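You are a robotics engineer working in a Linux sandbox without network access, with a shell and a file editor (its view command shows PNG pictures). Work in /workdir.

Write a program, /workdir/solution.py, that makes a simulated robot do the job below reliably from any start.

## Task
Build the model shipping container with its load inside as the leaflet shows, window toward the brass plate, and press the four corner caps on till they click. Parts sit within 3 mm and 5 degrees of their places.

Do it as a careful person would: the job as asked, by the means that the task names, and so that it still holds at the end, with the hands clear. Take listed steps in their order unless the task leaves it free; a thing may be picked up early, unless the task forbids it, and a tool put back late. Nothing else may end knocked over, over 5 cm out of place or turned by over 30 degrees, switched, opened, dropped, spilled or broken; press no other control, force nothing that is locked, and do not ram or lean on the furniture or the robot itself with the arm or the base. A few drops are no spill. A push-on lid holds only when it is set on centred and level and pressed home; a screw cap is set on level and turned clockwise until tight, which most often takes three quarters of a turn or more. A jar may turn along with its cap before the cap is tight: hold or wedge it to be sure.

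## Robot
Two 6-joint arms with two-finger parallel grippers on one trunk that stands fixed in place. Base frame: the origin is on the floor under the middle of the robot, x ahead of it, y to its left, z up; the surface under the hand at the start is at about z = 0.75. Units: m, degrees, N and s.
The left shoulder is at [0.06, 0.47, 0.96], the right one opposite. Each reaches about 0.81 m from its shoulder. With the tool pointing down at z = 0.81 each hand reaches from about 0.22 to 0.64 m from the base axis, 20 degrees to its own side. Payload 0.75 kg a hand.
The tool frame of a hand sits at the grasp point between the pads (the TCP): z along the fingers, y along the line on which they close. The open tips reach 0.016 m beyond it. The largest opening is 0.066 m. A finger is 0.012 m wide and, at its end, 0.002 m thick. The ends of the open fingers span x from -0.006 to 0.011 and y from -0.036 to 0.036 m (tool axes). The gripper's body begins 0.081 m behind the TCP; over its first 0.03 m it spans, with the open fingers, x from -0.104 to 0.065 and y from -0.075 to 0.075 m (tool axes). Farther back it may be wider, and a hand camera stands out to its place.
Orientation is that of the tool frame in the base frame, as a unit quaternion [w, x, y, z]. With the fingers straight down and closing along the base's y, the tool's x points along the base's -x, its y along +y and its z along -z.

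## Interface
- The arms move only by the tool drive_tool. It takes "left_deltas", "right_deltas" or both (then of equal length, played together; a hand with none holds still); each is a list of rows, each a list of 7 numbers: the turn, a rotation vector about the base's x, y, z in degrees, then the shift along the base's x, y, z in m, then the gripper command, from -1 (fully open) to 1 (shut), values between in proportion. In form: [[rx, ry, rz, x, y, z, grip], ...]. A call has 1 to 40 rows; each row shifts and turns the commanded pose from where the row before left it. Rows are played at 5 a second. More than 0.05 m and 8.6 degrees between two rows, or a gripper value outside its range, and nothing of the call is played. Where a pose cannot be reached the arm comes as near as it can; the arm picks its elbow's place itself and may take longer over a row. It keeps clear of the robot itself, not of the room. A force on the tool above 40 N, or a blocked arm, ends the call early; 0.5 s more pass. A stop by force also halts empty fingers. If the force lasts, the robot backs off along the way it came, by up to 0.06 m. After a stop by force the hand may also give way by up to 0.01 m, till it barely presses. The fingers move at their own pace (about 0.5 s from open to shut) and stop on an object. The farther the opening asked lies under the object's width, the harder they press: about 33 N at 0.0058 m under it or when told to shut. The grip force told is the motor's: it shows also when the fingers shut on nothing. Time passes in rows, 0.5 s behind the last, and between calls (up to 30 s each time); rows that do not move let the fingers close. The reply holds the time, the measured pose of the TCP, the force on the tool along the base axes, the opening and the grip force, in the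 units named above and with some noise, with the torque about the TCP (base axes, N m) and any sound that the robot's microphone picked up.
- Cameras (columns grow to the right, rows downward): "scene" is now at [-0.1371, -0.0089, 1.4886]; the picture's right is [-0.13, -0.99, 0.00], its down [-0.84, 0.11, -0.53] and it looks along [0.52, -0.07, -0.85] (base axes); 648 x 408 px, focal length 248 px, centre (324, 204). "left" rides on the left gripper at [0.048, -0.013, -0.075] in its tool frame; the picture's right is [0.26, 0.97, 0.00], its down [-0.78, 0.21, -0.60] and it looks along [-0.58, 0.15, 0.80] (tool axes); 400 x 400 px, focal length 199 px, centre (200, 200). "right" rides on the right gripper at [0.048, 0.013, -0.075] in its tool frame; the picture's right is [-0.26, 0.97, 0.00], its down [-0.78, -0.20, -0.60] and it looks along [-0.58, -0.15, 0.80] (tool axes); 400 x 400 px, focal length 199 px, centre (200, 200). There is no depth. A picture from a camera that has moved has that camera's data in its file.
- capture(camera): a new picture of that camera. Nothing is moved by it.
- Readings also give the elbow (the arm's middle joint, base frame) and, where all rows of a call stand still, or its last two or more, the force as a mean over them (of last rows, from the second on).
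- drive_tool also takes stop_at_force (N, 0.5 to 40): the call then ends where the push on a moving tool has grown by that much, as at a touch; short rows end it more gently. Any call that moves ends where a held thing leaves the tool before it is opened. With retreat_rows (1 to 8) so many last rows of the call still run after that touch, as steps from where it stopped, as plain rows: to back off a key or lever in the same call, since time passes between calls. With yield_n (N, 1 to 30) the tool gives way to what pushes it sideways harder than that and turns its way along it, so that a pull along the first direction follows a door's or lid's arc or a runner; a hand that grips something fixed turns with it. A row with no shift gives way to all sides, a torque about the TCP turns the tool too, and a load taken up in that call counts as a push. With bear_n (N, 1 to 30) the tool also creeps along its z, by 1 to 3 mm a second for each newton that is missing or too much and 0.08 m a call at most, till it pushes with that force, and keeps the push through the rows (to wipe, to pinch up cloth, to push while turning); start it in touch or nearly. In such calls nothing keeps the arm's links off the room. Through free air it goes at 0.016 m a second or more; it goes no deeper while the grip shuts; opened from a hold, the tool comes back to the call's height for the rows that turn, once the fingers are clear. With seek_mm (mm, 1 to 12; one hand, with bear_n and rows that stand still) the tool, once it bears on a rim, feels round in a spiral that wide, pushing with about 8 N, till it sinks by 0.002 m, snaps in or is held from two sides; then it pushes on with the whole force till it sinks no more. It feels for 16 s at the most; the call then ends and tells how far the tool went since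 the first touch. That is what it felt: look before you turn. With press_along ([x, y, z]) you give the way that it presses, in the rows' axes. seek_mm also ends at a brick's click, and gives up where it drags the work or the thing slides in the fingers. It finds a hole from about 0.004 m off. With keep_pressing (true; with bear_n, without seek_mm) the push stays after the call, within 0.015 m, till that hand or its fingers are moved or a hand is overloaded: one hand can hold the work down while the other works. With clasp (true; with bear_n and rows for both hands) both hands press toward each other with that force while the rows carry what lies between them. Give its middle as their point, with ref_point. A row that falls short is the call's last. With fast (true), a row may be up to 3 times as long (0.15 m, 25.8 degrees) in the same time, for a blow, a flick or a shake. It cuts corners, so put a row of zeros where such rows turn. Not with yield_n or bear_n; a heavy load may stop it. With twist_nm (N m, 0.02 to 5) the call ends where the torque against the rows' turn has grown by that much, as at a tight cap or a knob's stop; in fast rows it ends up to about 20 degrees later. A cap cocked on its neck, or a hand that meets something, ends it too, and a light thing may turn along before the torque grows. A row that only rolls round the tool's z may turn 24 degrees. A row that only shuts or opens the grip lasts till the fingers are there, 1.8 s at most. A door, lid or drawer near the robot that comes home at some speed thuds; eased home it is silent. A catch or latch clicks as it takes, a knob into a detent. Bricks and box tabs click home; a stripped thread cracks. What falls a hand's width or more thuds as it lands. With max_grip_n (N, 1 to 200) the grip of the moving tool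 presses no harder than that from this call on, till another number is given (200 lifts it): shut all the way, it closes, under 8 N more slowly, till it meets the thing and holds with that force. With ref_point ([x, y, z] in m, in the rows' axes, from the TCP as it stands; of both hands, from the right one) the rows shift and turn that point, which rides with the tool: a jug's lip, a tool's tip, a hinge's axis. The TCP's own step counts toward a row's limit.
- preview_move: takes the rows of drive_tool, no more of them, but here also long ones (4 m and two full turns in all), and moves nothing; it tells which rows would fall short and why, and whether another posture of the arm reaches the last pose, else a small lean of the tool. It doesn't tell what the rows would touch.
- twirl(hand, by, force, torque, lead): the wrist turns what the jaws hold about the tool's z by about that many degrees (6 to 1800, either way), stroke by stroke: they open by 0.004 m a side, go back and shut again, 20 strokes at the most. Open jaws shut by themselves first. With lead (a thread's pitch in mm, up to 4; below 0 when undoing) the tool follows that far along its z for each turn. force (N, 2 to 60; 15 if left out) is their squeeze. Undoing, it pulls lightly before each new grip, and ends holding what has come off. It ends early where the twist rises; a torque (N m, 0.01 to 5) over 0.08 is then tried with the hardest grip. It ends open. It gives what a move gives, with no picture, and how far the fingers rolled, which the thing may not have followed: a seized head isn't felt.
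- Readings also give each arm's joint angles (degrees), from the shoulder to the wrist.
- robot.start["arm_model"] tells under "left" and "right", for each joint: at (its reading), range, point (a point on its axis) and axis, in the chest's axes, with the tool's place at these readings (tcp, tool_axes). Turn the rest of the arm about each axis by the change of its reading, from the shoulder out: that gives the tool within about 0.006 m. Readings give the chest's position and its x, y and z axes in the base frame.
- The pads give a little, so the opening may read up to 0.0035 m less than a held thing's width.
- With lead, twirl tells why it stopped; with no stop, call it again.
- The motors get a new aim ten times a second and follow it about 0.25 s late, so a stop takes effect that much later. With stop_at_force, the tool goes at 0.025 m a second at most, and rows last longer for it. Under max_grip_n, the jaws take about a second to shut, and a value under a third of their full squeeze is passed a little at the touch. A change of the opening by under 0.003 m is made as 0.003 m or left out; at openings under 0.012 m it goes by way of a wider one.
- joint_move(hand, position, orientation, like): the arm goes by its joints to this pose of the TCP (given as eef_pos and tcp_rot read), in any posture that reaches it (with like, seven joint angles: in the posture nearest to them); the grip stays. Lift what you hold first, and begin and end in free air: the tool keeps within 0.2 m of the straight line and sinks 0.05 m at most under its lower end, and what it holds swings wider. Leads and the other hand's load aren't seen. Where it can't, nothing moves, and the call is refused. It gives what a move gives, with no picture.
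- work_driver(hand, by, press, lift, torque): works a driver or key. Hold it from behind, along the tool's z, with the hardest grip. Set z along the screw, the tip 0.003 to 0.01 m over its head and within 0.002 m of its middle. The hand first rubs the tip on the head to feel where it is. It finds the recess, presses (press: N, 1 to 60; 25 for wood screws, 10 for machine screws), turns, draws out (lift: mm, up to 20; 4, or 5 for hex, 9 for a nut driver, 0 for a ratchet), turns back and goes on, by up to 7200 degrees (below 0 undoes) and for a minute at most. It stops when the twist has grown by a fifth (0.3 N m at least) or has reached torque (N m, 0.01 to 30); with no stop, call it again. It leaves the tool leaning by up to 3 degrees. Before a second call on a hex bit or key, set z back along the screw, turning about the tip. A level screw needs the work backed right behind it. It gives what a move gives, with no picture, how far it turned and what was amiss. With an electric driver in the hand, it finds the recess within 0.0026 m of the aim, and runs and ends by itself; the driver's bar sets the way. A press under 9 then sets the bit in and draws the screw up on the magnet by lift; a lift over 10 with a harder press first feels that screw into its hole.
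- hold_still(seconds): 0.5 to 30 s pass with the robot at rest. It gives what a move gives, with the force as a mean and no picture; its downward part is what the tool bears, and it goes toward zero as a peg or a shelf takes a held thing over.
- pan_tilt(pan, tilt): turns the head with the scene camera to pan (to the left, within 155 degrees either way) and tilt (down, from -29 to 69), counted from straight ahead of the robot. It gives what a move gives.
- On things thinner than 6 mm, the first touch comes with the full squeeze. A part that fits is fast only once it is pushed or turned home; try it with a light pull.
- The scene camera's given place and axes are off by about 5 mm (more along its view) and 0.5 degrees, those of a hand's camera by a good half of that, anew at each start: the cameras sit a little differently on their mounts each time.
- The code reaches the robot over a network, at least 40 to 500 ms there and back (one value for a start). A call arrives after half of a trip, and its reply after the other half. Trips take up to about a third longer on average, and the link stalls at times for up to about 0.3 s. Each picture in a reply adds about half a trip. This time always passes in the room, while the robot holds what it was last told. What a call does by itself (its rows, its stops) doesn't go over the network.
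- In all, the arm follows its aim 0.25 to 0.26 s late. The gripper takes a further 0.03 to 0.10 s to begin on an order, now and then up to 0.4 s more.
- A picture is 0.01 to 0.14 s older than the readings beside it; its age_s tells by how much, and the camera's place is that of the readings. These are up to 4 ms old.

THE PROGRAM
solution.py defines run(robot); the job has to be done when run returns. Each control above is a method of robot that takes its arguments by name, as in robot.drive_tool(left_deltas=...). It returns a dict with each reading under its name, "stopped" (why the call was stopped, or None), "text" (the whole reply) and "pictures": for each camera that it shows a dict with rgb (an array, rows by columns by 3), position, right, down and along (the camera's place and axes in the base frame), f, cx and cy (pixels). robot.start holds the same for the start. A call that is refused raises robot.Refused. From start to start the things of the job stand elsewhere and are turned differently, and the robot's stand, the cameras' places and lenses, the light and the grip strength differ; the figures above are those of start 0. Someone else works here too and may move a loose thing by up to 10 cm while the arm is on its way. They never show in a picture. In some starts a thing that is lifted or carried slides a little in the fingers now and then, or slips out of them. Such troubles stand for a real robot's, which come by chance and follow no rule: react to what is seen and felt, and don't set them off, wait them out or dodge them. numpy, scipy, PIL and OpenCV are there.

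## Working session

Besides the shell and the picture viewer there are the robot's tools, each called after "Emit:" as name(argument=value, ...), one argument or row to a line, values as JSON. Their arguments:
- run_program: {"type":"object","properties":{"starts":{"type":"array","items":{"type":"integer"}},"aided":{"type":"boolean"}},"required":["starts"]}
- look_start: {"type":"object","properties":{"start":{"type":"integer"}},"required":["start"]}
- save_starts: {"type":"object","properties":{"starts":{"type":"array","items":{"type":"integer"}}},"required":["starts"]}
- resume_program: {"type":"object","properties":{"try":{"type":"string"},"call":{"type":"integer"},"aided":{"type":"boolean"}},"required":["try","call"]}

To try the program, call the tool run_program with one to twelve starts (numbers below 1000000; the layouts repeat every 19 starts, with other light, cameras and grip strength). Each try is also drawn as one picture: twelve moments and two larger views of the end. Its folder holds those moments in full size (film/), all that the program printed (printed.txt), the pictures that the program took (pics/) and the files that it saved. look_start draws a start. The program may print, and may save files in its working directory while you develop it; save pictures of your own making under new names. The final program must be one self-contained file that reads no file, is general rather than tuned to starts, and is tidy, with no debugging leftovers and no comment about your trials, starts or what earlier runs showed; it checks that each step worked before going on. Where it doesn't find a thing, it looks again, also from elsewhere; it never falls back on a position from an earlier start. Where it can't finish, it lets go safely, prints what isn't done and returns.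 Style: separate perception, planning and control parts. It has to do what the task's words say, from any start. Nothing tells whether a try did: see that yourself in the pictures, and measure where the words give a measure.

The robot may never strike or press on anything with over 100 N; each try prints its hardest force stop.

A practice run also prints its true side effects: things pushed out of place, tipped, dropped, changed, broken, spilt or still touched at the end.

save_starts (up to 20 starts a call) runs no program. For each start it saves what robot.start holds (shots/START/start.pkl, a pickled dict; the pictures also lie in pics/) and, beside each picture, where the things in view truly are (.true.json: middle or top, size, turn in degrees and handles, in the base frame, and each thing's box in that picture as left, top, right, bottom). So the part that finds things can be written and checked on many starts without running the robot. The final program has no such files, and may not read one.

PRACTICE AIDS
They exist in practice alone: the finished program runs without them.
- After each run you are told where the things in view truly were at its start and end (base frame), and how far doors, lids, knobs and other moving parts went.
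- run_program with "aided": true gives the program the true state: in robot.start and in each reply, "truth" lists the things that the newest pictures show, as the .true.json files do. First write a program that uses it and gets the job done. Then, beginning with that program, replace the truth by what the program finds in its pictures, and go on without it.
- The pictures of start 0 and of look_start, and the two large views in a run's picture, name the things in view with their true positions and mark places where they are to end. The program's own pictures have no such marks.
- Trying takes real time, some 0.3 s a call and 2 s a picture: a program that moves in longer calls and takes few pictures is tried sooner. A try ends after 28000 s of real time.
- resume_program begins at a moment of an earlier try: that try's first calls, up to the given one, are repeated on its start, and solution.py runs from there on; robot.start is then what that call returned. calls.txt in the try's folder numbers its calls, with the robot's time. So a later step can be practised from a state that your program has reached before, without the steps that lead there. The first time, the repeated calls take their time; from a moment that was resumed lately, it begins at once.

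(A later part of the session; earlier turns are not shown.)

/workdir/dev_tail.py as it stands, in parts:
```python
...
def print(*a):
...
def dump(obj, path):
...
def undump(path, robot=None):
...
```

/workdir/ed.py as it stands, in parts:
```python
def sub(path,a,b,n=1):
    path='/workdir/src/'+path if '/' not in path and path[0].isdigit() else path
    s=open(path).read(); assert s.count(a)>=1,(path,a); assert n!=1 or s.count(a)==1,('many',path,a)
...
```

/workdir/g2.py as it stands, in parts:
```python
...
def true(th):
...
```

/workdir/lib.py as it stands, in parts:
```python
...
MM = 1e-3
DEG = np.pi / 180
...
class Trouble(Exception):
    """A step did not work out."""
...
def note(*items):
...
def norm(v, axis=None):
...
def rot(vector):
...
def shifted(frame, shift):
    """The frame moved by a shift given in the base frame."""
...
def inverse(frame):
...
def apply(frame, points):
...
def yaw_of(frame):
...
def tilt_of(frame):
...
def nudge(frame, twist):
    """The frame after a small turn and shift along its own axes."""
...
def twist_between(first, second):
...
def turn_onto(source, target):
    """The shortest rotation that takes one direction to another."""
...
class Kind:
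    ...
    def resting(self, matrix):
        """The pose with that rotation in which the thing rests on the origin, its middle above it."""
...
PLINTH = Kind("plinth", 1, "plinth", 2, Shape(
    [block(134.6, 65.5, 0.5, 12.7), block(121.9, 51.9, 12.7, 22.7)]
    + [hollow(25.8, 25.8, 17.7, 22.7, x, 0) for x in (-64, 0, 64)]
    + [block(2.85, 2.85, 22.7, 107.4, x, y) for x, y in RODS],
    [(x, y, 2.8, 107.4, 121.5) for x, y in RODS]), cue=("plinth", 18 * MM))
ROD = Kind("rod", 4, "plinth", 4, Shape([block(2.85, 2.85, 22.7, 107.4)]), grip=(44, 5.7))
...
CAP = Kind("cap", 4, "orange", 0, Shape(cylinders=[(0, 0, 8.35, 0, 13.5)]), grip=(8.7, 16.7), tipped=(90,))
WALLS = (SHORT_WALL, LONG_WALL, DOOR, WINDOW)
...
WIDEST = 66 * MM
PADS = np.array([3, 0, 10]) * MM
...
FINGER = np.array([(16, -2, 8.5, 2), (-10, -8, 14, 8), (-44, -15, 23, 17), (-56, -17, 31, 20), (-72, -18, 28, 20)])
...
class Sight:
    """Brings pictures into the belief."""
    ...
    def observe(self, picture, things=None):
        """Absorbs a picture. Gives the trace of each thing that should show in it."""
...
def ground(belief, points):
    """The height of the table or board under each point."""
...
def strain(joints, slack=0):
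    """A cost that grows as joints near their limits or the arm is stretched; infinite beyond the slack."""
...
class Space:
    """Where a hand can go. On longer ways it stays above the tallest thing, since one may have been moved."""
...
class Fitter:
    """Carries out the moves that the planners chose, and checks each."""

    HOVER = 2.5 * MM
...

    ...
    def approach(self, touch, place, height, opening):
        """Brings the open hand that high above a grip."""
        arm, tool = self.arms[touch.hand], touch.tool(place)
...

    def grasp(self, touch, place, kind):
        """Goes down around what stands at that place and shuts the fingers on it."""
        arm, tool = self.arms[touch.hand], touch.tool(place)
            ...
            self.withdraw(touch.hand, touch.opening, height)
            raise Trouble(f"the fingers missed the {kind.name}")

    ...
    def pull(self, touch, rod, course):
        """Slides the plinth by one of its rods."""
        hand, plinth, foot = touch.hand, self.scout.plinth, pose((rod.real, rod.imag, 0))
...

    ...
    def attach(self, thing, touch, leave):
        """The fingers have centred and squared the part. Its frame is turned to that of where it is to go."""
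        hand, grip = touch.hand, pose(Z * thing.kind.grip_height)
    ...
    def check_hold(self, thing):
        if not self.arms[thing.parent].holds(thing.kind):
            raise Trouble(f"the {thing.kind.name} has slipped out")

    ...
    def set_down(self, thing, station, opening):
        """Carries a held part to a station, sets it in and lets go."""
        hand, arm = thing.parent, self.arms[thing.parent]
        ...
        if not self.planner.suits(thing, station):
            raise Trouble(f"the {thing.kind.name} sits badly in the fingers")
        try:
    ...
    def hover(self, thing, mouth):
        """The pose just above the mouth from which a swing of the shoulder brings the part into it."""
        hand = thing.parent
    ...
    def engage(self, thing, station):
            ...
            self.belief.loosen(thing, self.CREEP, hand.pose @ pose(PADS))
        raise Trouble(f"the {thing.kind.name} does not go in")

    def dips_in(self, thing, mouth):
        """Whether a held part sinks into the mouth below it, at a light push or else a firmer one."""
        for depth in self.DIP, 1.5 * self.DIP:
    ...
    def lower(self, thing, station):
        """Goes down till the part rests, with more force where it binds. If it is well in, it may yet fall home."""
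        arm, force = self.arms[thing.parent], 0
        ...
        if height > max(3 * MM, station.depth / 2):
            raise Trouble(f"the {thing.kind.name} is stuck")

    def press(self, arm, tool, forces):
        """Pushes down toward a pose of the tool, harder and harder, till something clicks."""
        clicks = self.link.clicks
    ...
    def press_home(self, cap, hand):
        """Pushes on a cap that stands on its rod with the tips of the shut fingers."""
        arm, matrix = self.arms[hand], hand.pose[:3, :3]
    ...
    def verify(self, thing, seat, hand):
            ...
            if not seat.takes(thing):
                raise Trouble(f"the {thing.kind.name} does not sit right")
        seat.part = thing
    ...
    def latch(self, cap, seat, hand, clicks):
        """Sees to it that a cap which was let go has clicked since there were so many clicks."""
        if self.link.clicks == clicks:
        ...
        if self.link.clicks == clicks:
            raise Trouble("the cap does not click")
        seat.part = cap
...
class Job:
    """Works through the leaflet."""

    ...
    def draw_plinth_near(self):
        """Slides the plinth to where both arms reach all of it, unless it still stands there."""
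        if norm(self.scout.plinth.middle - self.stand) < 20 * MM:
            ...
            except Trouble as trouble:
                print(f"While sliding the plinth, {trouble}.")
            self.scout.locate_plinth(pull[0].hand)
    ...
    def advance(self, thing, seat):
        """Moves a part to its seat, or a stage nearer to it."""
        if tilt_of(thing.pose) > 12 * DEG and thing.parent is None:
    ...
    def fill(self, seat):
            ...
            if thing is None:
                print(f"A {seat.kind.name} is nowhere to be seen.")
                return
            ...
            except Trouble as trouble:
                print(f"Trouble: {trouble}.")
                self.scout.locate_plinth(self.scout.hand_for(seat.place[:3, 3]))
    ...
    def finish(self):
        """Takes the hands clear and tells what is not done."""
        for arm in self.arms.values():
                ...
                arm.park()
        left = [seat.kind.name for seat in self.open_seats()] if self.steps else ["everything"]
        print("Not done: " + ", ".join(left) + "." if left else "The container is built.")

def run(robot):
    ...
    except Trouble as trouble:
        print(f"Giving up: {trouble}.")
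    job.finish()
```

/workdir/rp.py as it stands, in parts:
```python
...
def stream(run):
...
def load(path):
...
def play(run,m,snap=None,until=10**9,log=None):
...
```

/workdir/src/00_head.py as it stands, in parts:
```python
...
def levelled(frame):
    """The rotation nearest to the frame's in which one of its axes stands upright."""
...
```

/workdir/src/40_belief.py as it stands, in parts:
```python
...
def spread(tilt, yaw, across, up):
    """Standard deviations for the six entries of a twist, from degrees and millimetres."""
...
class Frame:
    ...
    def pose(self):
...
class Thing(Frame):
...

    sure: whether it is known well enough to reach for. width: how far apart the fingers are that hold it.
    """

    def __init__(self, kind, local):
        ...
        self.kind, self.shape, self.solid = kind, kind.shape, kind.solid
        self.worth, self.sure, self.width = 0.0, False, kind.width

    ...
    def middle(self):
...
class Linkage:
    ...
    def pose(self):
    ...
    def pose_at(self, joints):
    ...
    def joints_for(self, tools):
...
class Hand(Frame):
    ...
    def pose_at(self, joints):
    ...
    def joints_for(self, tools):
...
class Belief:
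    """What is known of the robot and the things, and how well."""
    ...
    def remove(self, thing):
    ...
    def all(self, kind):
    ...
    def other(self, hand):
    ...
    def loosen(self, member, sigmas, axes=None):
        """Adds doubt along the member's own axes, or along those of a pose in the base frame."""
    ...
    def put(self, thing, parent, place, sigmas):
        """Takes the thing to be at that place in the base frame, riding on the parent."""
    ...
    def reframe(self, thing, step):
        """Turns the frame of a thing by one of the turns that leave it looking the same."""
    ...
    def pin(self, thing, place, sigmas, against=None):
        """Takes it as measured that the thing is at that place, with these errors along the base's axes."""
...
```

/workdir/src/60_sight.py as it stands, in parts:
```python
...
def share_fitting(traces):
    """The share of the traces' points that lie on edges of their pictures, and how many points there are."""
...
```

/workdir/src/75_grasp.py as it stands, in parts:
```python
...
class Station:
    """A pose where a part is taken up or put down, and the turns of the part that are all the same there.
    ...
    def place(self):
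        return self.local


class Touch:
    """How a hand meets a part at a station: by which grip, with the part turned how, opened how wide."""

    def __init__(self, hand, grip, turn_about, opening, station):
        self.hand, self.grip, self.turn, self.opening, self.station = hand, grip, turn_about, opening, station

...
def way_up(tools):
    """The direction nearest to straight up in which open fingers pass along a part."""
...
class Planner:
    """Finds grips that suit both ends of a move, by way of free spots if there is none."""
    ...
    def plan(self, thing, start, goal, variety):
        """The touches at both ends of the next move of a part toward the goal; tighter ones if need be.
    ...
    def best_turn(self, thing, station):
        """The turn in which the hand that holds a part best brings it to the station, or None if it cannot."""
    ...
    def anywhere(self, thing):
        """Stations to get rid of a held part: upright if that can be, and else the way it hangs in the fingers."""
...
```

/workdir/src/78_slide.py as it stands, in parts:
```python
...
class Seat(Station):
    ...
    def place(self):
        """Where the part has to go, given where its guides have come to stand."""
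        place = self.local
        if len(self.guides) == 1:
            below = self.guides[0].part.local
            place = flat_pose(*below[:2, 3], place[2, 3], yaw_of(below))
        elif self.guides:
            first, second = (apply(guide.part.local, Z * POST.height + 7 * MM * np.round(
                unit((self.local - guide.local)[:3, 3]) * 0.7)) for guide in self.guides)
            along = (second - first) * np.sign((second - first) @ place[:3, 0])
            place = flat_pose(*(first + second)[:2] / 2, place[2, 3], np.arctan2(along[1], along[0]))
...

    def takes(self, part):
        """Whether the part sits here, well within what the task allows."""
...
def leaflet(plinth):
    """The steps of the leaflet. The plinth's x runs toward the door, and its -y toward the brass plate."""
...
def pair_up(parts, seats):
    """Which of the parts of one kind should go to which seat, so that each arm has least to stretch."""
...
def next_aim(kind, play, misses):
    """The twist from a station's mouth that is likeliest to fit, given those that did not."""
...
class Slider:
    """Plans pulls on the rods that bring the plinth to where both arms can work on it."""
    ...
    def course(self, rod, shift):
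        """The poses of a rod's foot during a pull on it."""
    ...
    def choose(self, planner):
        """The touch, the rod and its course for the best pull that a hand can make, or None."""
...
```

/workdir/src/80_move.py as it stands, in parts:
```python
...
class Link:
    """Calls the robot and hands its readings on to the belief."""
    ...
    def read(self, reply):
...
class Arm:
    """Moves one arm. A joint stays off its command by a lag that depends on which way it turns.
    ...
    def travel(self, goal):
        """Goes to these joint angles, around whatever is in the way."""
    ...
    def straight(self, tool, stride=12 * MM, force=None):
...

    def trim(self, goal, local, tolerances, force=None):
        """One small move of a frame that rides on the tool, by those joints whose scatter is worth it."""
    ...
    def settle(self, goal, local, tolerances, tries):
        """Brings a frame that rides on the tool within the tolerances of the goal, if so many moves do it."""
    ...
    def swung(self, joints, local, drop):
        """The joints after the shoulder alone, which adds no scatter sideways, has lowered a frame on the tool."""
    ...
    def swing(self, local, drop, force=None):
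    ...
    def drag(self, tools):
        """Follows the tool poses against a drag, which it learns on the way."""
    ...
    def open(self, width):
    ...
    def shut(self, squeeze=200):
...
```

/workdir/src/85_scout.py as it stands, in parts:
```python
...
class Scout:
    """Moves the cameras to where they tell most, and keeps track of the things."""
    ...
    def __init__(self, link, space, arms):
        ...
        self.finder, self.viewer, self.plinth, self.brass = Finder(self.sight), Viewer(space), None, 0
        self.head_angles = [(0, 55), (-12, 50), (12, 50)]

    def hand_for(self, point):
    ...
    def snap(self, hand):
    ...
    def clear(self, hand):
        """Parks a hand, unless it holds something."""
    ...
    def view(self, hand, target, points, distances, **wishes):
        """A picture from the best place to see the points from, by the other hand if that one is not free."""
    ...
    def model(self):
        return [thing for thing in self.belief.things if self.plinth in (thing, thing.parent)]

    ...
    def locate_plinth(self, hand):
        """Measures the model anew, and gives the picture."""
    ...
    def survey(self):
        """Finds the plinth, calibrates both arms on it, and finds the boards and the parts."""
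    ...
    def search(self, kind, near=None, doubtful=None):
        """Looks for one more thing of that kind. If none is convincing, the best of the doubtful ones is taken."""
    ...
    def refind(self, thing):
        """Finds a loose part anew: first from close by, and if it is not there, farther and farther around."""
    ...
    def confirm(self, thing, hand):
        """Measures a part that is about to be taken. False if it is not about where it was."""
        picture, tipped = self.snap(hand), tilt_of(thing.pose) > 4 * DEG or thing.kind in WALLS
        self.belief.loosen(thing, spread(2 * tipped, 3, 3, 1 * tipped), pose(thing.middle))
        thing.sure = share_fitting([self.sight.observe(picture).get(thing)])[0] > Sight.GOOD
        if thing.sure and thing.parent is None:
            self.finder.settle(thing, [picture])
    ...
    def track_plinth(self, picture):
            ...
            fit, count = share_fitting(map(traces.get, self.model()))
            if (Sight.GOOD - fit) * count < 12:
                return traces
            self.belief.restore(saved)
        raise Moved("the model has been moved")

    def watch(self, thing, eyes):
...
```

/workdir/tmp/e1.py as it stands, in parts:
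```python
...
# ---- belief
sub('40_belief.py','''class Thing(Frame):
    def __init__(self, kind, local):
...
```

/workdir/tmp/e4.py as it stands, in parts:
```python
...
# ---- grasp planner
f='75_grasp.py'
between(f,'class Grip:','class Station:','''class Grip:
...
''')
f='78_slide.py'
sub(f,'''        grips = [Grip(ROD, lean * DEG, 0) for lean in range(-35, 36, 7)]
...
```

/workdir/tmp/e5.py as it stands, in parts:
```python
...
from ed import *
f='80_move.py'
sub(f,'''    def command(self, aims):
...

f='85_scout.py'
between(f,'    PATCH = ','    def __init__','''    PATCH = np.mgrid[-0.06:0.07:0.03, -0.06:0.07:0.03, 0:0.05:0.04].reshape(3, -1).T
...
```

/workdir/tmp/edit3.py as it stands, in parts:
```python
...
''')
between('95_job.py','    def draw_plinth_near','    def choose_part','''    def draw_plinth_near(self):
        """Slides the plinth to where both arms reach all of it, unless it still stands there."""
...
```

```bash
cd /workdir && cat > src/90_fit.py <<'EOF'


# ======================================================================================
# Control: taking parts and setting them in
# ======================================================================================

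class Fitter:
    """Carries out the moves that the planners chose, and checks each."""

    HOVER = 2.5 * MM
    DIP = 4.5 * MM
    DIPS = 7
    NO_FORCE = np.zeros(3)

    def __init__(self, scout, planner):
        self.scout, self.planner, self.origin = scout, planner, None
        self.link, self.belief, self.arms = scout.link, scout.belief, scout.arms

    def approach(self, touch, place, height, opening):
        """Brings the open hand that high above a grip."""
        arm, tool = self.arms[touch.hand], touch.tool(place)
        if any(map(self.belief.held, self.arms)):
            raise Trouble("a hand is not free")
        self.scout.clear(self.belief.other(touch.hand))
        arm.open(min(opening, touch.hand.opening + 1 * MM))
        arm.travel(touch.hand.joints_for(shifted(tool, way_up(tool) * height)))
        arm.open(opening)

    def grasp(self, touch, place, kind):
        """Goes down around what stands at that place and shuts the fingers on it."""
        arm, tool = self.arms[touch.hand], touch.tool(place)
        up = way_up(tool)
        arm.open(touch.opening)
        height = (touch.hand.pose - tool)[:3, 3] @ up
        arm.settle(shifted(tool, up * height), np.eye(4), spread(2, 2, 2, 4), 2)
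        try:
            arm.straight(shifted(tool, up * 4 * MM))
            if (touch.hand.pose - tool)[:3, 3] @ up > 9 * MM:
                raise Trouble(f"the fingers do not pass the {kind.name}")
            arm.settle(tool @ pose(PADS), pose(PADS), spread(1.2, 1.2, 1, 1.1), 3)
            arm.shut(kind.squeeze)
            note("shut", touch.hand.opening / MM)
            if not arm.holds(touch.grip.width):
                raise Trouble(f"the fingers missed the {kind.name}")
        except Trouble:
            self.withdraw(touch.hand, touch.opening, height)
            raise

    def withdraw(self, hand, opening, height):
        self.arms[hand].open(opening)
        self.arms[hand].rise(way_up(hand.pose) * height)

    def pull(self, touch, rod, course):
        """Slides the plinth by one of its rods."""
        hand, plinth, foot = touch.hand, self.scout.plinth, pose((rod.real, rod.imag, 0))
        self.approach(touch, course[0], touch.station.lift, touch.opening)
        self.scout.track_plinth(self.scout.snap(hand))
        self.grasp(touch, plinth.pose @ foot, ROD)
        start = hand.pose
        try:
            self.arms[hand].drag([touch.tool(place) @ inverse(touch.tool(course[0])) @ start for place in course])
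        finally:
            shift = (hand.pose - start)[:3, 3] * (1, 1, 0)
            nearest = min(course, key=lambda place: norm((place - course[0])[:3, 3] - shift))
            place = pose(course[0][:3, 3] + shift, nearest[:3, :3])
            self.belief.put(plinth, None, place @ inverse(foot), spread(0.03, 0.1, 0.1, 0.3))
            self.belief.loosen(plinth, spread(0, 7, 3, 0), place)
            self.withdraw(hand, touch.opening, touch.station.lift)

    def take(self, thing, touch, leave):
        """Picks a part up. False if it is not where it was, so that the grip has to be planned anew."""
        hand, before = touch.hand, thing.pose
        self.approach(touch, before, Planner.CLEAR, WIDEST if thing.kind in WALLS else touch.opening)
        if not self.scout.confirm(thing, hand):
            return False
        change = twist_between(touch.tool(before), touch.tool(thing.pose))
        if norm(change[3:]) > 5 * MM or norm(change[:3]) > 7 * DEG:
            return False
        thing.sure, self.origin = False, Station(thing.pose, thing.kind.turns, touch.station.depth)
        self.grasp(touch, thing.pose, thing.kind)
        self.attach(thing, touch, leave)
        self.arms[hand].rise(Z * touch.station.lift)
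        return True

    def attach(self, thing, touch, leave):
        """The fingers have centred and squared the part. Its frame is turned to that of where it is to go."""
        hand, grip = touch.hand, touch.grip
        held = inverse(hand.pose) @ thing.pose @ touch.turn @ grip.frame
        held = pose(held[:3, 3] * (1, 0, 1), turn_onto(held[:3, 1], Y) @ held[:3, :3])
        self.belief.put(thing, hand, hand.pose @ held @ inverse(leave.turn @ grip.frame), np.zeros(6))
        self.belief.loosen(thing, 1.5 * CREEP, hand.pose @ pose(PADS))
        thing.width = grip.width

    def holds(self, thing):
        return isinstance(thing.parent, Hand) and self.arms[thing.parent].holds(thing.width)

    def check_hold(self, thing):
        if not self.holds(thing):
            raise Trouble(f"the {thing.kind.name} has slipped out")

    @staticmethod
    def height(thing, station):
        return (thing.pose - station.place)[2, 3]

    def deliver(self, thing, station, opening):
        """Sets a held part down, at a second go if need be. Gives the hands that are there to see it."""
        try:
            return self.set_down(thing, station, opening)
        except Trouble as trouble:
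            if not self.holds(thing):
                raise
            print(f"Trying again, as {trouble}.")
            self.scout.locate_plinth(thing.parent)
            return self.set_down(thing, station, opening)

    def set_down(self, thing, station, opening):
        """Carries a held part to a station, sets it in and lets go."""
        hand, arm = thing.parent, self.arms[thing.parent]
        eyes = self.line_up(thing, station)
        try:
            if station.depth:
                self.engage(thing, station, eyes)
            if station.depth > 20 * MM:
                eyes = [hand]
                with contextlib.suppress(Trouble):
                    self.scout.clear(self.belief.other(hand))
            if thing.kind is CAP and station.depth:
                self.press(arm, station.place @ inverse(thing.local), (0, 6, 11, 16, 21))
            else:
                self.lower(thing, station)
        except Trouble:
            arm.rise(Z * (station.lift - self.height(thing, station)))
            raise
        self.let_go(thing, station, opening)
        return eyes

    def let_go(self, thing, station, opening):
        """Opens the fingers. The part drops the rest of the way, and one that is askew tips level."""
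        hand, height, seated = thing.parent, self.height(thing, station), isinstance(station, Seat)
        self.arms[hand].open(opening)
        place, sigmas = shifted(thing.pose, -Z * height), spread(1.2, 1.5, 0.8, 0.8 + max(height / MM - 2, 0))
        thing.sure = not seated and np.abs(station.place[2, :3]).max() > 0.999
        if not seated and not thing.sure:
            floor = ground(self.belief, thing.middle[None], thing)[0]
            place = shifted(thing.kind.resting(levelled(place)), np.r_[thing.middle[:2], floor])
        self.belief.put(thing, station.plinth if seated else None, place, sigmas)
        self.withdraw(hand, opening, Planner.CLEAR)

    def line_up(self, thing, station):
        """Carries a held part to above a station and measures it there. Gives the hands that see it."""
        hand = thing.parent
        for _ in range(3):
            self.check_hold(thing)
            turn_about = self.planner.best_turn(thing, station)
            if turn_about is None:
                break
            self.belief.reframe(thing, inverse(turn_about))
            self.scout.clear(self.belief.other(hand))
            self.arms[hand].travel(hand.joints_for(shifted(station.place, Z * station.lift) @ inverse(thing.local)))
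            self.check_hold(thing)
            eyes = self.scout.post_lookout(thing)
            self.scout.watch(thing, eyes)
            error = twist_between(thing.pose, shifted(station.place, Z * station.lift))
            note("lined up", thing.kind.name, len(eyes), error / spread(1, 1, 1, 1))
            if norm(error[:3]) < 5 * DEG and norm(error[3:]) < 10 * MM:
                return eyes
        raise Trouble(f"the {thing.kind.name} sits badly in the fingers")

    def hover(self, thing, mouth):
        """The pose just above the mouth from which a swing of the shoulder brings the part into it."""
        hand = thing.parent
        above = np.clip((thing.pose - mouth)[2, 3], self.HOVER - 0.5 * MM, self.HOVER + 0.5 * MM)
        joints = self.arms[hand].swung(hand.joints_for(mouth @ inverse(thing.local)), thing.local, -above)
        return hand.pose_at(joints) @ thing.local

    def aim_at(self, thing, station, aim, eyes):
        """Holds a part just above a station's mouth, but for the twist given as the aim."""
        half = thing.shape.high[:2]
        tolerances = np.r_[np.minimum(0.9 * MM / half[::-1], 1 * DEG), min(0.3 * station.play[1] / half[0], 1 * DEG),
                           0.45 * station.play, 1 * MM]
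        for look in range(3):
            goal = self.hover(thing, nudge(station.mouth, aim))
            error = twist_between(thing.pose, goal)
            if look and (np.abs(error) < 1.3 * tolerances).all():
                break
            if look and norm(error[:3]) > 6 * DEG:
                raise Trouble(f"the {thing.kind.name} has slid in the fingers")
            self.arms[thing.parent].settle(goal, thing.local, tolerances, 6)
            self.check_hold(thing)
            if look < 2:
                self.scout.watch(thing, eyes)

    def engage(self, thing, station, eyes):
        """Brings a held part into the mouth of a station: aim, dip, and after a miss aim anew."""
        hand, misses = thing.parent, []
        for _ in range(self.DIPS):
            self.aim_at(thing, station, next_aim(thing.kind, station.play, misses), eyes)
            if self.dips_in(thing, station.mouth):
                return
            misses.append(twist_between(station.mouth, thing.pose))
            note("miss", thing.kind.name, len(misses))
            self.arms[hand].swing(thing.local, misses[-1][5] - self.HOVER - 1.5 * MM)
            self.belief.loosen(thing, CREEP, hand.pose @ pose(PADS))
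        raise Trouble(f"the {thing.kind.name} does not go in")

    def dips_in(self, thing, mouth):
        """Whether a held part sinks into the mouth below it, at a light push or else a firmer one."""
        for depth in self.DIP, 1.5 * self.DIP:
            self.arms[thing.parent].swing(thing.local, (thing.pose - mouth)[2, 3] + depth, self.NO_FORCE)
            note("dip", thing.kind.name, twist_between(mouth, thing.pose) / spread(1, 1, 1, 1))
            if (thing.pose - mouth)[2, 3] < -2.2 * MM:
                return True
        return False

    def lower(self, thing, station):
        """Goes down till the part rests, with more force where it binds. If it is well in, it may yet fall home."""
        arm, force = self.arms[thing.parent], 0
        while force <= 12:
            before = self.height(thing, station)
            goal = before - 35 * MM if before > 40 * MM else -1.5 * MM
            arm.straight(shifted(station.place, Z * goal) @ inverse(thing.local), 6 * MM, -Z * force)
            note("lower", thing.kind.name, force, twist_between(station.place, thing.pose) / spread(1, 1, 1, 1))
            self.check_hold(thing)
            height = self.height(thing, station)
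            if height < 1 * MM or (force and before - 0.4 * MM < height < 2.2 * MM) or not station.depth:
                return
            if height > goal + (5 * MM if goal > 0 else 0):
                force += 4
        if height > max(3 * MM, station.depth / 2):
            raise Trouble(f"the {thing.kind.name} is stuck")

    def press(self, arm, tool, forces):
        """Pushes down toward a pose of the tool, harder and harder, till something clicks."""
        clicks = self.link.clicks
        for force in forces:
            below = max((arm.hand.pose - tool)[2, 3] - (2 if force else 8) * MM, -2 * MM)
            arm.straight(shifted(tool, Z * below), 4 * MM, -Z * force)
            note("press", force, twist_between(tool, arm.hand.pose) / spread(1, 1, 1, 1), self.link.clicks)
            if self.link.clicks > clicks:
                return

    def press_home(self, cap, hand):
        """Pushes on a cap that stands on its rod with the tips of the shut fingers."""
        self.scout.track_plinth(self.scout.snap(hand))
        arm, matrix = self.arms[hand], hand.pose[:3, :3]
        tips = np.array([FINGER[0, 2 if matrix[2, 0] < 0 else 1], 0, FINGER[0, 0]]) * MM
        tool = pose(apply(cap.pose, Z * CAP.height) - matrix @ tips, matrix)
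        arm.shut()
        arm.settle(shifted(tool, Z * 6 * MM), np.eye(4), spread(2, 2, 1, 2), 4)
        try:
            self.press(arm, tool, (0, 12, 20, 26, 32))
        finally:
            arm.rise(Z * Planner.CLEAR)

    def latch(self, cap, seat, hand, clicks):
        """Sees to it that a cap which was let go has clicked since there were so many clicks."""
        if self.link.clicks == clicks:
            self.press_home(cap, hand)
        if self.link.clicks == clicks:
            raise Trouble("the cap does not click")
        self.belief.put(cap, seat.plinth, seat.place, spread(1, 1, 0.5, 0.5))
        self.accept(cap, seat)

    def verify(self, thing, seat, eyes):
        """Looks whether a part sits in its seat: first by the cameras of those hands, then from elsewhere."""
        traces = [self.scout.track_plinth(self.scout.snap(hand)).get(thing) for hand in eyes]
        if share_fitting(traces)[0] < Sight.CLEAR or not seat.takes(thing):
            self.belief.loosen(thing, spread(3, 3, 2, 2))
            points, pictures, traces = apply(thing.pose, thing.kind.sketches[60][0][:, 0]), [], []
            for _ in range(2):
                pictures.append(self.scout.view(self.scout.hand_for(thing.middle), thing.middle, points,
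                                                (0.09, 0.13, 0.18), earlier=pictures))
                traces.append(self.scout.track_plinth(pictures[-1]).get(thing))
            if share_fitting(traces)[0] < Sight.GOOD or not seat.takes(thing):
                raise Trouble(f"the {thing.kind.name} does not sit right")
        self.accept(thing, seat)

    def accept(self, thing, seat):
        """Makes a part one of the model."""
        if thing.parent is None:
            self.belief.put(thing, seat.plinth, thing.pose, spread(0.5, 0.5, 0.5, 0.5))
        seat.part, thing.sure, thing.missed = thing, True, 0
        self.belief.pin(thing, pose(np.r_[thing.pose[:2, 3], seat.place[2, 3]], rot(Z * yaw_of(thing.pose))),
                        spread(0.3, 1000, 1000, 0.3), seat.plinth)

    def put_away(self, thing):
        """Puts a held part down on a free spot; a wall goes back into its rack if it can."""
        stations = itertools.chain([self.origin] * (thing.kind in WALLS), self.planner.anywhere(thing))
        within_reach = (station for station in stations if self.planner.best_turn(thing, station) is not None)
        for station in itertools.islice(within_reach, 4):
            with contextlib.suppress(Trouble):
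                self.deliver(thing, station, min(thing.width + 8 * MM, WIDEST))
            if not self.holds(thing):
                return

    def free_hands(self):
        """Puts down what the hands still hold. Gives the kind and the last place of each part that they lost."""
        lost = []
        for hand in self.arms:
            thing = self.belief.held(hand)
            if thing and self.holds(thing):
                self.put_away(thing)
            if thing and thing.parent is hand and not self.holds(thing):
                lost.append((thing.kind, thing.middle))
                self.belief.remove(thing)
                with contextlib.suppress(Trouble):
                    self.withdraw(hand, min(thing.width + 6 * MM, WIDEST), Planner.CLEAR)
        return lost
EOF
cat > src/95_job.py <<'EOF'


# ======================================================================================
# The job
# ======================================================================================

class Job:
    """Works through the leaflet."""

    ROUNDS, TROUBLES = 20, 6

    def __init__(self, robot):
        self.belief = Belief()
        self.link, space = Link(robot, self.belief), Space(self.belief)
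        self.arms = {hand: Arm(self.link, space, hand) for hand in self.belief.hands.values()}
        self.scout, self.planner = Scout(self.link, space, self.arms), Planner(space)
        self.fitter, self.steps, self.stand = Fitter(self.scout, self.planner), [], np.zeros(3)

    @property
    def seats(self):
        return [seat for step in self.steps for seat in step]

    def open_seats(self, kind=None):
        return [seat for seat in self.seats if not seat.part and kind in (None, seat.kind)]

    def spare_parts(self, kind):
        return [thing for thing in self.belief.all(kind) if all(thing is not seat.part for seat in self.seats)]

    def draw_plinth_near(self):
        """Slides the plinth to where both arms reach all of it, unless it still stands there."""
        if norm(self.scout.plinth.middle - self.stand) < 20 * MM:
            return
        for _ in range(8):
            pull = Slider(self.belief, self.scout.plinth, self.open_seats()).choose(self.planner)
            if pull is None:
                break
            try:
                self.fitter.pull(*pull)
            except Trouble as trouble:
                print(f"While sliding the plinth, {trouble}.")
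            self.scout.locate_plinth(pull[0].hand)
        self.stand = self.scout.plinth.middle

    def choose_part(self, seat):
        """The part for a seat: one that lies on the plinth and is in the way, or else the handiest."""
        parts, back = self.spare_parts(seat.kind), inverse(seat.plinth.pose)
        there = [part for part in parts if (np.abs(apply(back, part.middle)) < PLINTH.shape.high)[:2].all()]
        paired = [part for part, other in pair_up(parts, self.open_seats(seat.kind)) if other is seat]
        return (there + paired + parts)[0]

    def adopt(self, thing, seat):
        """Makes a part that was found in a seat one of the model; a cap is pressed first."""
        if thing.kind is CAP:
            clicks, touch = self.link.clicks, self.planner.plan(thing, seat, seat, 0)[0]
            self.fitter.approach(touch, thing.pose, Planner.CLEAR, touch.opening)
            self.fitter.press_home(thing, touch.hand)
            if self.link.clicks > clicks:
                self.belief.put(thing, seat.plinth, seat.place, spread(1, 1, 0.5, 0.5))
        if seat.takes(thing):
            self.fitter.accept(thing, seat)

    def advance(self, thing, seat, variety):
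        """Moves a part to its seat, or a stage nearer to it."""
        depth = 20 * MM if thing.kind in WALLS else 0
        for near in [near for near in self.scout.finder.seats if not near.part and near.meets(thing)]:
            self.belief.reframe(thing, min(thing.kind.turns, key=lambda step: norm(thing.pose @ step - near.place)))
            seat, depth = near, max((near.mouth - thing.pose)[2, 3], 0)
            if depth > near.depth / 2:
                self.adopt(thing, near)
            if near.part:
                return
        take, leave = self.planner.plan(thing, Station(thing.pose, thing.kind.turns, depth), seat, variety)
        note("move", thing.kind.name, take.hand.name, thing.middle, tilt_of(thing.pose) / DEG, leave.station is seat)
        clicks = self.link.clicks
        if self.fitter.take(thing, take, leave):
            eyes = self.fitter.deliver(thing, leave.station, leave.opening)
            if leave.station is seat and thing.kind is CAP:
                self.fitter.latch(thing, seat, take.hand, clicks)
            elif leave.station is seat:
                self.fitter.verify(thing, seat, eyes)

    def recover(self, seat):
        """After trouble: frees the hands, measures the model anew, and looks for what was lost."""
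        lost = self.fitter.free_hands()
        with contextlib.suppress(Trouble):
            self.scout.locate_plinth(self.scout.hand_for(seat.place[:3, 3]))
        for kind, spot in lost:
            with contextlib.suppress(Trouble):
                self.scout.search(kind, spot)

    def fill(self, seat):
        """Tries to bring a part into a seat, each time a little differently."""
        troubles = 0
        for _ in range(self.ROUNDS):
            try:
                self.draw_plinth_near()
                if not self.spare_parts(seat.kind) and not self.scout.search(seat.kind):
                    print(f"A {seat.kind.name} is nowhere to be seen.")
                    return
                thing = self.choose_part(seat)
                if thing.sure:
                    self.advance(thing, seat, 0.7 * troubles)
                else:
                    self.scout.refind(thing)
            except Trouble as trouble:
                print(f"Trouble: {trouble}.")
                troubles += 1
                self.recover(seat)
            if seat.part or troubles == self.TROUBLES:
                return

    def review(self):
        """Looks again at parts of the model that the latest pictures did not bear out."""
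        for seat in self.seats:
            if seat.part and seat.part.missed > 2:
                thing, seat.part, seat.part.sure = seat.part, None, False
                try:
                    self.fitter.verify(thing, seat, [])
                except Trouble as trouble:
                    print(f"Trouble: {trouble}.")

    def prepare(self):
        self.scout.survey()
        self.steps = leaflet(self.scout.plinth)

    def build(self):
        """Fills the seats in their order, as far as the steps before them are done."""
        failed = []
        for _ in range(2 * len(self.seats)):
            self.scout.finder.seats = next((step for step in self.steps if not all(seat.part for seat in step)), [])
            seat = next((seat for seat in self.scout.finder.seats if not seat.part and seat not in failed), None)
            if seat is None:
                return
            self.fill(seat)
            failed += [] if seat.part else [seat]
            self.review()

    def finish(self):
        """Takes the hands clear and tells what is not done."""
        self.fitter.free_hands()
        for hand in self.arms:
            with contextlib.suppress(Trouble):
                self.scout.clear(hand)
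        left = [seat.kind.name for seat in self.open_seats()] if self.steps else ["everything"]
        print("Not done: " + ", ".join(left) + "." if left else "The container is built.")


def run(robot):
    job = Job(robot)
    try:
        job.prepare()
        job.build()
    except Trouble as trouble:
        print(f"Giving up: {trouble}.")
    job.finish()
EOF
cat > tmp/e.py <<'EOF'
import sys; sys.path.insert(0,'/workdir')
from ed import *
sub('95_job.py','''                thing, seat.part, seat.part.sure = seat.part, None, False
''','''                thing, seat.part = seat.part, None
                thing.sure = False
''')
sub('40_belief.py','''    sure: whether it is known well enough to reach for. width: how far apart the fingers are that hold it.
''','''    sure: whether its place is known well. missed: how many pictures in a row have failed to show it there.
    width: how far apart the fingers are that hold it.
''')
sub('40_belief.py','self.worth, self.sure, self.width = 0.0, False, kind.width','self.worth, self.sure, self.missed, self.width = 0.0, False, 0, kind.width')
sub('75_grasp.py','''        return self.local


class Touch''','''        return self.local

    @property
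    def mouth(self):
        return shifted(self.place, Z * self.depth)


class Touch''')
sub('78_slide.py','''        place = self.local
        if len(self.guides) == 1:
            below = self.guides[0].part.local
''','''        place, guides = self.local, [guide for guide in self.guides if guide.part]
        if len(guides) == len(self.guides) == 1:
            below = guides[0].part.local
''')
sub('78_slide.py','        elif self.guides:\n','        elif len(guides) == 2:\n')
sub('78_slide.py','for guide in self.guides)\n            along','for guide in guides)\n            along')
sub('78_slide.py','''    def takes(self, part):''','''    def meets(self, part):
        """Whether the part is of this seat's kind, and stands in it or at its mouth."""
        offset = part.middle - apply(self.place, part.shape.middle)
        return (part.kind is self.kind and tilt_of(part.pose) < 25 * DEG and norm(offset[:2]) < 10 * MM
                and -5 * MM < offset[2] < self.depth + 5 * MM)

    def takes(self, part):''')
sub('80_move.py','''    def trim(self, goal''','''    def rise(self, shift):
        """Moves clear of what the tool may touch, as far along the shift as the arm reaches."""
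        tools = np.array([shifted(self.hand.pose, shift * share) for share in np.linspace(1, 0, 9)])
        self.straight(tools[np.isfinite(strain(self.hand.joints_for(tools), 6 * DEG)).argmax()], 8 * MM, np.zeros(3))

    def trim(self, goal''')
sub('85_scout.py','''        self.head_angles = [(0, 55), (-12, 50), (12, 50)]
''','''        self.head_angles, self.strictness = [(0, 55), (-12, 50), (12, 50)], 1.0
''')
sub('85_scout.py','''        return [thing for thing in self.belief.things if self.plinth in (thing, thing.parent)]''',
'''        return [self.plinth] + [thing for thing in self.belief.things if thing.parent is self.plinth and thing.sure]''')
sub('85_scout.py','''        """Measures a part that is about to be taken. False if it is not about where it was."""''',
'''        """Measures a part that is about to be taken. False if it is not about where it was.

        Less is asked of the fit each time that it has fallen short.
        """''')
sub('85_scout.py','''        thing.sure = share_fitting([self.sight.observe(picture).get(thing)])[0] > Sight.GOOD
''','''        bar = Sight.GOOD + self.strictness * (0.1 if thing.kind in WALLS else 0.28)
        thing.sure = share_fitting([self.sight.observe(picture).get(thing)])[0] > bar
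        self.strictness = 1.0 if thing.sure else self.strictness / 2
''')
sub('85_scout.py','''            if (Sight.GOOD - fit) * count < 12:
                return traces
''','''            if (Sight.GOOD - fit) * count < 12:
                for thing, trace in traces.items():
                    thing.missed = 0 if trace.fit > Sight.GOOD else thing.missed + (len(trace.points) > 30)
                return traces
''')
EOF
python3 tmp/e.py && ./build.sh dev && python3 lint.py lib.py; ls shots; ls shots/3 shots/3/pics; python3 - <<'EOF'
import json,glob
f=glob.glob('/workdir/shots/3/pics/*scene*.true.json')[0]
d=json.load(open(f)); 
for x in (d if isinstance(d,list) else d['things']): print(json.dumps(x)[:230])
EOF
```

```text
unused ['run']
unknown attrs ['Refused', 'T', 'append', 'astype', 'clip', 'copy', 'get', 'items', 'max', 'min', 'pop', 'setdefault', 'sum', 'tolist']
0
1
10
11
12
13
14
15
16
17
18
2
25
3
4
44
5
6
7
8
9
shots/3:
pics
start.pkl

shots/3/pics:
000_left.json
000_left.png
000_left.true.json
000_right.json
000_right.png
000_right.true.json
000_scene.json
000_scene.png
000_scene.true.json
{"name": "model plinth", "centre": [0.462, -0.141, 0.811], "size": [0.27, 0.132, 0.122], "yaw": -85.0, "tilt": 0, "foot_top_z": [0.75, 0.872], "box": [261, 137, 360, 216]}
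{"name": "model pallet", "centre": [0.346, 0.258, 0.77], "size": [0.05, 0.05, 0.016], "yaw": -122.0, "tilt": 0, "foot_top_z": [0.762, 0.778], "box": [156, 237, 186, 261]}
{"name": "model pallet", "centre": [0.328, 0.154, 0.77], "size": [0.05, 0.05, 0.016], "yaw": -90.0, "tilt": 0, "foot_top_z": [0.762, 0.778], "box": [202, 233, 224, 256]}
{"name": "model pallet", "centre": [0.396, -0.346, 0.77], "size": [0.05, 0.05, 0.016], "yaw": -94.0, "tilt": 0, "foot_top_z": [0.762, 0.778], "box": [371, 175, 393, 193]}
{"name": "model fruit bin", "centre": [0.313, 0.085, 0.778], "size": [0.044, 0.044, 0.033], "yaw": 88.0, "tilt": 0, "foot_top_z": [0.762, 0.795], "box": [229, 229, 250, 252]}
{"name": "model fruit bin", "centre": [0.379, -0.422, 0.778], "size": [0.044, 0.044, 0.033], "yaw": 73.0, "tilt": 0, "foot_top_z": [0.762, 0.795], "box": [400, 171, 418, 189]}
{"name": "model marble block", "centre": [0.396, -0.491, 0.785], "size": [0.036, 0.036, 0.046], "yaw": 24.0, "tilt": 0, "foot_top_z": [0.762, 0.808], "box": [418, 159, 438, 181]}
{"name": "model drum", "centre": [0.331, -0.339, 0.786], "size": [0.036, 0.036, 0.048], "yaw": -153.0, "tilt": 0, "foot_top_z": [0.762, 0.81], "box": [382, 187, 397, 208]}
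{"name": "corner post", "centre": [0.408, 0.258, 0.804], "size": [0.018, 0.018, 0.085], "yaw": -90.0, "tilt": 0, "foot_top_z": [0.762, 0.847], "box": [155, 209, 176, 234]}
{"name": "corner post", "centre": [0.452, -0.543, 0.804], "size": [0.018, 0.018, 0.085], "yaw": -94.0, "tilt": 0, "foot_top_z": [0.762, 0.847], "box": [429, 137, 444, 161]}
{"name": "corner post", "centre": [0.408, 0.205, 0.804], "size": [0.018, 0.018, 0.085], "yaw": -90.0, "tilt": 0, "foot_top_z": [0.762, 0.847], "box": [177, 204, 196, 229]}
{"name": "corner post", "centre": [0.457, -0.473, 0.804], "size": [0.018, 0.018, 0.085], "yaw": -94.0, "tilt": 0, "foot_top_z": [0.762, 0.847], "box": [408, 140, 422, 165]}
{"name": "long ribbed wall", "centre": [0.559, -0.451, 0.796], "size": [0.215, 0.004, 0.084], "yaw": -94.0, "tilt": 0, "foot_top_z": [0.754, 0.838], "box": [361, 119, 429, 148]}
{"name": "short ribbed wall", "centre": [0.408, 0.07, 0.796], "size": [0.075, 0.004, 0.084], "yaw": -90.0, "tilt": 0, "foot_top_z": [0.754, 0.838], "box": [221, 194, 255, 218]}
{"name": "door panel", "centre": [0.464, -0.368, 0.796], "size": [0.075, 0.004, 0.084], "yaw": -94.0, "tilt": 0, "foot_top_z": [0.754, 0.838], "box": [368, 148, 396, 170]}
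{"name": "window panel", "centre": [0.509, -0.447, 0.796], "size": [0.215, 0.004, 0.084], "yaw": -94.0, "tilt": 0, "foot_top_z": [0.754, 0.838], "box": [365, 130, 435, 159]}
```

```bash
cd /workdir && python3 - <<'EOF'
from rp import *
S=stream('017_start17')
r=S[0][3]
print({k:(v if k not in('pictures','truth','text','arm_model') else '...') for k,v in r.items()})
print({k:(v if k!='rgb' else v.shape) for k,v in r['pictures']['scene'].items()})
for c,ctl,kw,r,t in S[1:]:
    if ctl in('pan_tilt',): print(c,ctl,kw,list(r.keys())); break
for c,ctl,kw,r,t in S[1:8]:
    if ctl=='capture': print(c,list(r.keys()),{k:(v if k!='rgb' else 0) for k,v in list(r['pictures'].values())[0].items()})
EOF
cat c5.py off.py | head -70
```

```text
{'stopped': None, 'text': '...', 'clock': 0.0, 'left_eef_pos': [0.2819, 0.0621, 1.0455], 'left_tcp_rot': [-0.003, 0.003, 1.0, 0.008], 'left_contact_force': [-0.3, -1.0, -0.1], 'left_moment': [-0.04, -0.01, 0.01], 'left_gripper_width': 0.0659, 'left_finger_force': 0.0, 'left_joint angles': [61.5, 22.3, 0.0, 61.8, 0.0, 96.8, 61.1], 'left_elbow': [0.1409, 0.3209, 1.2151], 'right_eef_pos': [0.2619, -0.122, 1.0746], 'right_tcp_rot': [-0.003, -0.002, 1.0, -0.007], 'right_contact_force': [-0.1, 0.0, 0.0], 'right_moment': [-0.01, 0.0, 0.01], 'right_gripper_width': 0.0659, 'right_finger_force': 0.1, 'right_joint angles': [59.9, 9.2, 0.0, 75.5, 0.0, 96.2, 59.6], 'right_elbow': [0.1139, -0.3781, 1.2469], 'chest position': [-0.0, 0.0001, 0.96], 'chest axes': [[1.0, 0.0, 0.0], [0.0, 1.0, 0.0], [0.0, 0.0, 1.0]], 'head pan, tilt': [-3.1, 52.8], 'truth': '...', 'pictures': '...', 'arm_model': '...'}
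{'position': array([-0.13, -0.  ,  1.5 ]), 'right': array([-0.05, -1.  ,  0.  ]), 'down': array([-0.8 ,  0.04, -0.6 ]), 'along': array([ 0.6 , -0.03, -0.8 ]), 'f': 306.2, 'cx': 324.0, 'cy': 204.0, 'age_s': 0.025, 'rgb': (408, 648, 3)}
3 pan_tilt {'pan': 0, 'tilt': 55} ['stopped', 'text', 'clock', 'left_eef_pos', 'left_tcp_rot', 'left_contact_force', 'left_moment', 'left_gripper_width', 'left_finger_force', 'left_joint angles', 'left_elbow', 'right_eef_pos', 'right_tcp_rot', 'right_contact_force', 'right_moment', 'right_gripper_width', 'right_finger_force', 'right_joint angles', 'right_elbow', 'chest position', 'chest axes', 'head pan, tilt', 'pictures']
4 ['stopped', 'text', 'taken', 'pictures'] {'position': array([-0.13, -0.  ,  1.49]), 'right': array([-0., -1.,  0.]), 'down': array([-0.82,  0.  , -0.57]), 'along': array([ 0.57, -0.  , -0.82]), 'f': 306.2, 'cx': 324.0, 'cy': 204.0, 'age_s': 0.055, 'rgb': 0}
6 ['stopped', 'text', 'taken', 'pictures'] {'position': array([0.42, 0.12, 1.  ]), 'right': array([ 0.26,  0.76, -0.6 ]), 'down': array([0.78, 0.2 , 0.6 ]), 'along': array([ 0.57, -0.62, -0.54]), 'f': 199.0, 'cx': 200.0, 'cy': 200.0, 'age_s': 0.051, 'rgb': 0}
from b3 import *
def world(s):
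    B,S,pics,T,fits=boot(s); sc=mk(S,scene_of(f'009_start{s}'),'scene'); S.observe(sc); F=Finder(S); P=pics+[sc]; NOTES.clear()
    A=F.AREA
    ok=F.face_brass_plate(B.things[0],P)
    for side in (1,-1): F.find(P,BOARD,1,A[(np.abs(A[:,0]-.47)<.12)&(np.abs(A[:,1]*side-.3)<.22)][::3])
    for k in PARTS:
        for th in F.find(P,k,k.count):
            if k in WALLS: B.fixtures.append(Fixture(k.rack,th.pose))
    F.outline_table(P)
    return B,S,F,P,T
if __name__=='__main__':
  for s in map(int,sys.argv[1:]):
    t0=time.time(); B,S,F,P,T=world(s)
    print('START',s,'time %.1f'%(time.time()-t0),NOTES[0],'yaw',round(yaw_of(B.things[0].pose)/DEG),[t['yaw'] for t in T if 'plinth' in t['name']],[(b.middle[:2].round(3)) for b in B.all(BOARD)])
    out=[]; print('    table edge',[round(float(.4-B.table_room(np.array([[.4,y,0]]))[0]),3) for y in (-.1,)])
    for _,n,v,f,m in NOTES[1:]:
        c=[t for t in T if NAMES[t['name']].name==n]; d=min([norm(np.array(t['centre'])-m) for t in c],default=-.001)
        if d>.007 or f<.62 or v<.6: out.append('%s %.2f/%.2f%s'%(n[:5],v,f,' d%.0f'%(d*1000) if d>.002 else ''))
    print('   ',' | '.join(out),'missing',[(k.name,k.count-len(B.all(k))) for k in PARTS+(BOARD,) if len(B.all(k))<k.count])
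    print('    tilted',[(t.kind.name,round(tilt_of(t.pose)/DEG)) for t in B.things if tilt_of(t.pose)>2*DEG],'truth',[(t['name'][6:],t['tilt']) for t in T if t['tilt']])
    pickle.dump(([(t.kind.name,t.pose) for t in B.things],B.table_sides),open(f'tmp/world{s}.pkl','wb'))
import os; os.environ['OMP_NUM_THREADS']='1'
from lib import *; from tools import *; import time
np.set_printoptions(suppress=True,linewidth=220,precision=2)
def mk(S,c,h):
    if h=='scene': return S.picture(c)
    H=S.belief.hands[h]; T=camera_pose(c)@inverse(CAMERA_MOUNT[h])
    S.belief.read(H,H.parent.chain.solve(T),c['state'][h+'_gripper_width'] if 'state' in c else .066)
    return S.picture(c,H)
def draw(pic,traces,k=2,g=.7):
    im=up(gam(pic.rgb,g),k)
    for cs in pic.fingers:
        o=cv2.convexHull(np.int32(((pic.pixels(cs)+.5)*k).clip(-9000,9000))); cv2.polylines(im,[o],True,(0,255,255),1)
    for t in traces:
        t.locate()
        ok=np.abs(t.offsets)<.8 if hasattr(t,'offsets') and len(t.offsets)==len(t.points) else np.ones(len(t.points),bool)
        for (x,y),o in zip((t.pixels+.5)*k-.5,ok): cv2.circle(im,(int(x*16+.5),int(y*16+.5)),14,(255,0,255) if o and t.fit>.45 else (255,0,0) if t.fit>.45 else (255,255,0),-1,cv2.LINE_AA,4)
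    return im
def scene_of(run):
    L=pickle.load(open(f'/workdir/runs/{run}/log.pkl','rb'))
    return [r['pictures']['scene'] for t,r in L if t[0]=='cap' and t[1]=='scene'][0]
NAMES={'model plinth':PLINTH,'model pallet':PALLET,'model fruit bin':BIN,'model marble block':MARBLE,'model drum':DRUM,'corner post':POST,'long ribbed wall':LONG_WALL,'short ribbed wall':SHORT_WALL,'door panel':DOOR,'window panel':WINDOW,'container roof':ROOF}
def tpose(t):
    k=NAMES[t['name']]; return flat_pose(*t['centre'][:2],t['foot_top_z'][0],t['yaw']*DEG)
import lib as _lib
NOTES=[]
_lib.note=lambda *a: NOTES.append(a)
```

```bash
cd /workdir && cat > mkworlds.py <<'EOF'
"""worlds for sim.py from beliefs of earlier runs"""
from rp import *
import glob, subprocess
open('tmp/sol017.py','w').write(''.join(open(f).read() for f in sorted(glob.glob('src_017/[0-9]*.py')))+open('dev_tail.py').read()) if not os.path.exists('tmp/sol017.py') else 0
m=load('tmp/sol017.py'); W={}
for s in range(12):
    if os.path.exists(f'tmp/world{s}.pkl'): W[s]=pickle.load(open(f'tmp/world{s}.pkl','rb'))
for d in glob.glob('runs/017_*'):
    s=int(d.split('start')[1]); job=m.undump(sorted(glob.glob(d+'/snap/*.pkl'))[0])[0]
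    if s in (6,) : continue
    W[s]=([(t.kind.name,t.pose) for t in job.belief.things],job.belief.table_sides)
for s,(T,sides) in sorted(W.items()):
    print(s,len(T),[(n,p[:2,3].round(2).tolist()) for n,p in T if n in('board','plinth')],[(n,round(np.degrees(np.arccos(np.clip(p[2,2],-1,1))))) for n,p in T if p[2,2]<.995])
pickle.dump(W,open('tmp/worlds.pkl','wb'))
EOF
python3 mkworlds.py
```

```text
0 23 [('plinth', [0.55, -0.05]), ('board', [0.47, 0.25]), ('board', [0.48, -0.35])] [('pallet', 20)]
1 23 [('plinth', [0.49, -0.07]), ('board', [0.47, 0.25]), ('board', [0.4, -0.35])] [('pallet', 17)]
2 23 [('plinth', [0.5, 0.02]), ('board', [0.45, 0.34]), ('board', [0.47, -0.25])] [('pallet', 20)]
3 23 [('plinth', [0.46, -0.14]), ('board', [0.43, 0.15]), ('board', [0.42, -0.44])] [('cap', 90)]
4 23 [('plinth', [0.51, -0.06]), ('board', [0.47, 0.25]), ('board', [0.48, -0.35])] [('drum', 90)]
5 23 [('plinth', [0.45, -0.15]), ('board', [0.42, 0.14]), ('board', [0.44, -0.45])] [('drum', 90), ('cap', 180)]
6 22 [('plinth', [0.46, -0.12]), ('board', [0.43, 0.15]), ('board', [0.42, -0.45])] [('cap', 26), ('pallet', 20)]
7 23 [('plinth', [0.49, -0.01]), ('board', [0.49, 0.24]), ('board', [0.48, -0.35])] [('bin', 26), ('drum', 90), ('cap', 90), ('pallet', 22)]
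8 23 [('plinth', [0.5, -0.06]), ('board', [0.46, 0.25]), ('board', [0.48, -0.35])] [('drum', 90), ('cap', 90)]
9 23 [('plinth', [0.49, -0.15]), ('board', [0.48, 0.15]), ('board', [0.48, -0.45])] [('bin', 25), ('cap', 11), ('pallet', 20)]
10 23 [('plinth', [0.51, 0.05]), ('board', [0.49, 0.35]), ('board', [0.48, -0.25])] [('pallet', 20)]
11 23 [('plinth', [0.53, -0.05]), ('board', [0.47, 0.25]), ('board', [0.46, -0.36])] [('bin', 21)]
12 23 [('plinth', [0.5, -0.06]), ('board', [0.47, 0.25]), ('board', [0.49, -0.36])] []
14 23 [('plinth', [0.5, 0.01]), ('board', [0.48, 0.35]), ('board', [0.46, -0.25])] [('marble block', 70), ('cap', 180), ('cap', 90), ('pallet', 19)]
15 23 [('plinth', [0.52, -0.05]), ('board', [0.38, 0.26]), ('board', [0.48, -0.35])] [('bin', 156), ('cap', 90), ('cap', 90)]
16 23 [('plinth', [0.5, -0.01]), ('board', [0.45, 0.28]), ('board', [0.48, -0.29])] [('cap', 180), ('cap', 14)]
17 23 [('plinth', [0.5, -0.11]), ('board', [0.48, 0.18]), ('board', [0.45, -0.42])] []
18 23 [('plinth', [0.4, -0.1]), ('board', [0.43, 0.2]), ('board', [0.43, -0.4])] [('drum', 90), ('cap', 74), ('cap', 90)]
```

```bash
cd /workdir && python3 sh.py 017_start17 ov 12 33 66 100 130 148; ls runs/017_start17 runs/017_start17/film | head -30
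```

```text
runs/017_start17:
calls.txt
film
film.png
log.txt
ov
pics
printed.txt
snap
solution.py
stream.pkl

runs/017_start17/film:
00_0s.png
01_49s.png
02_95s.png
03_182s.png
04_259s.png
05_406s.png
06_567s.png
07_823s.png
08_966s.png
09_1196s.png
10_1398s.png
11_1658s.png
```

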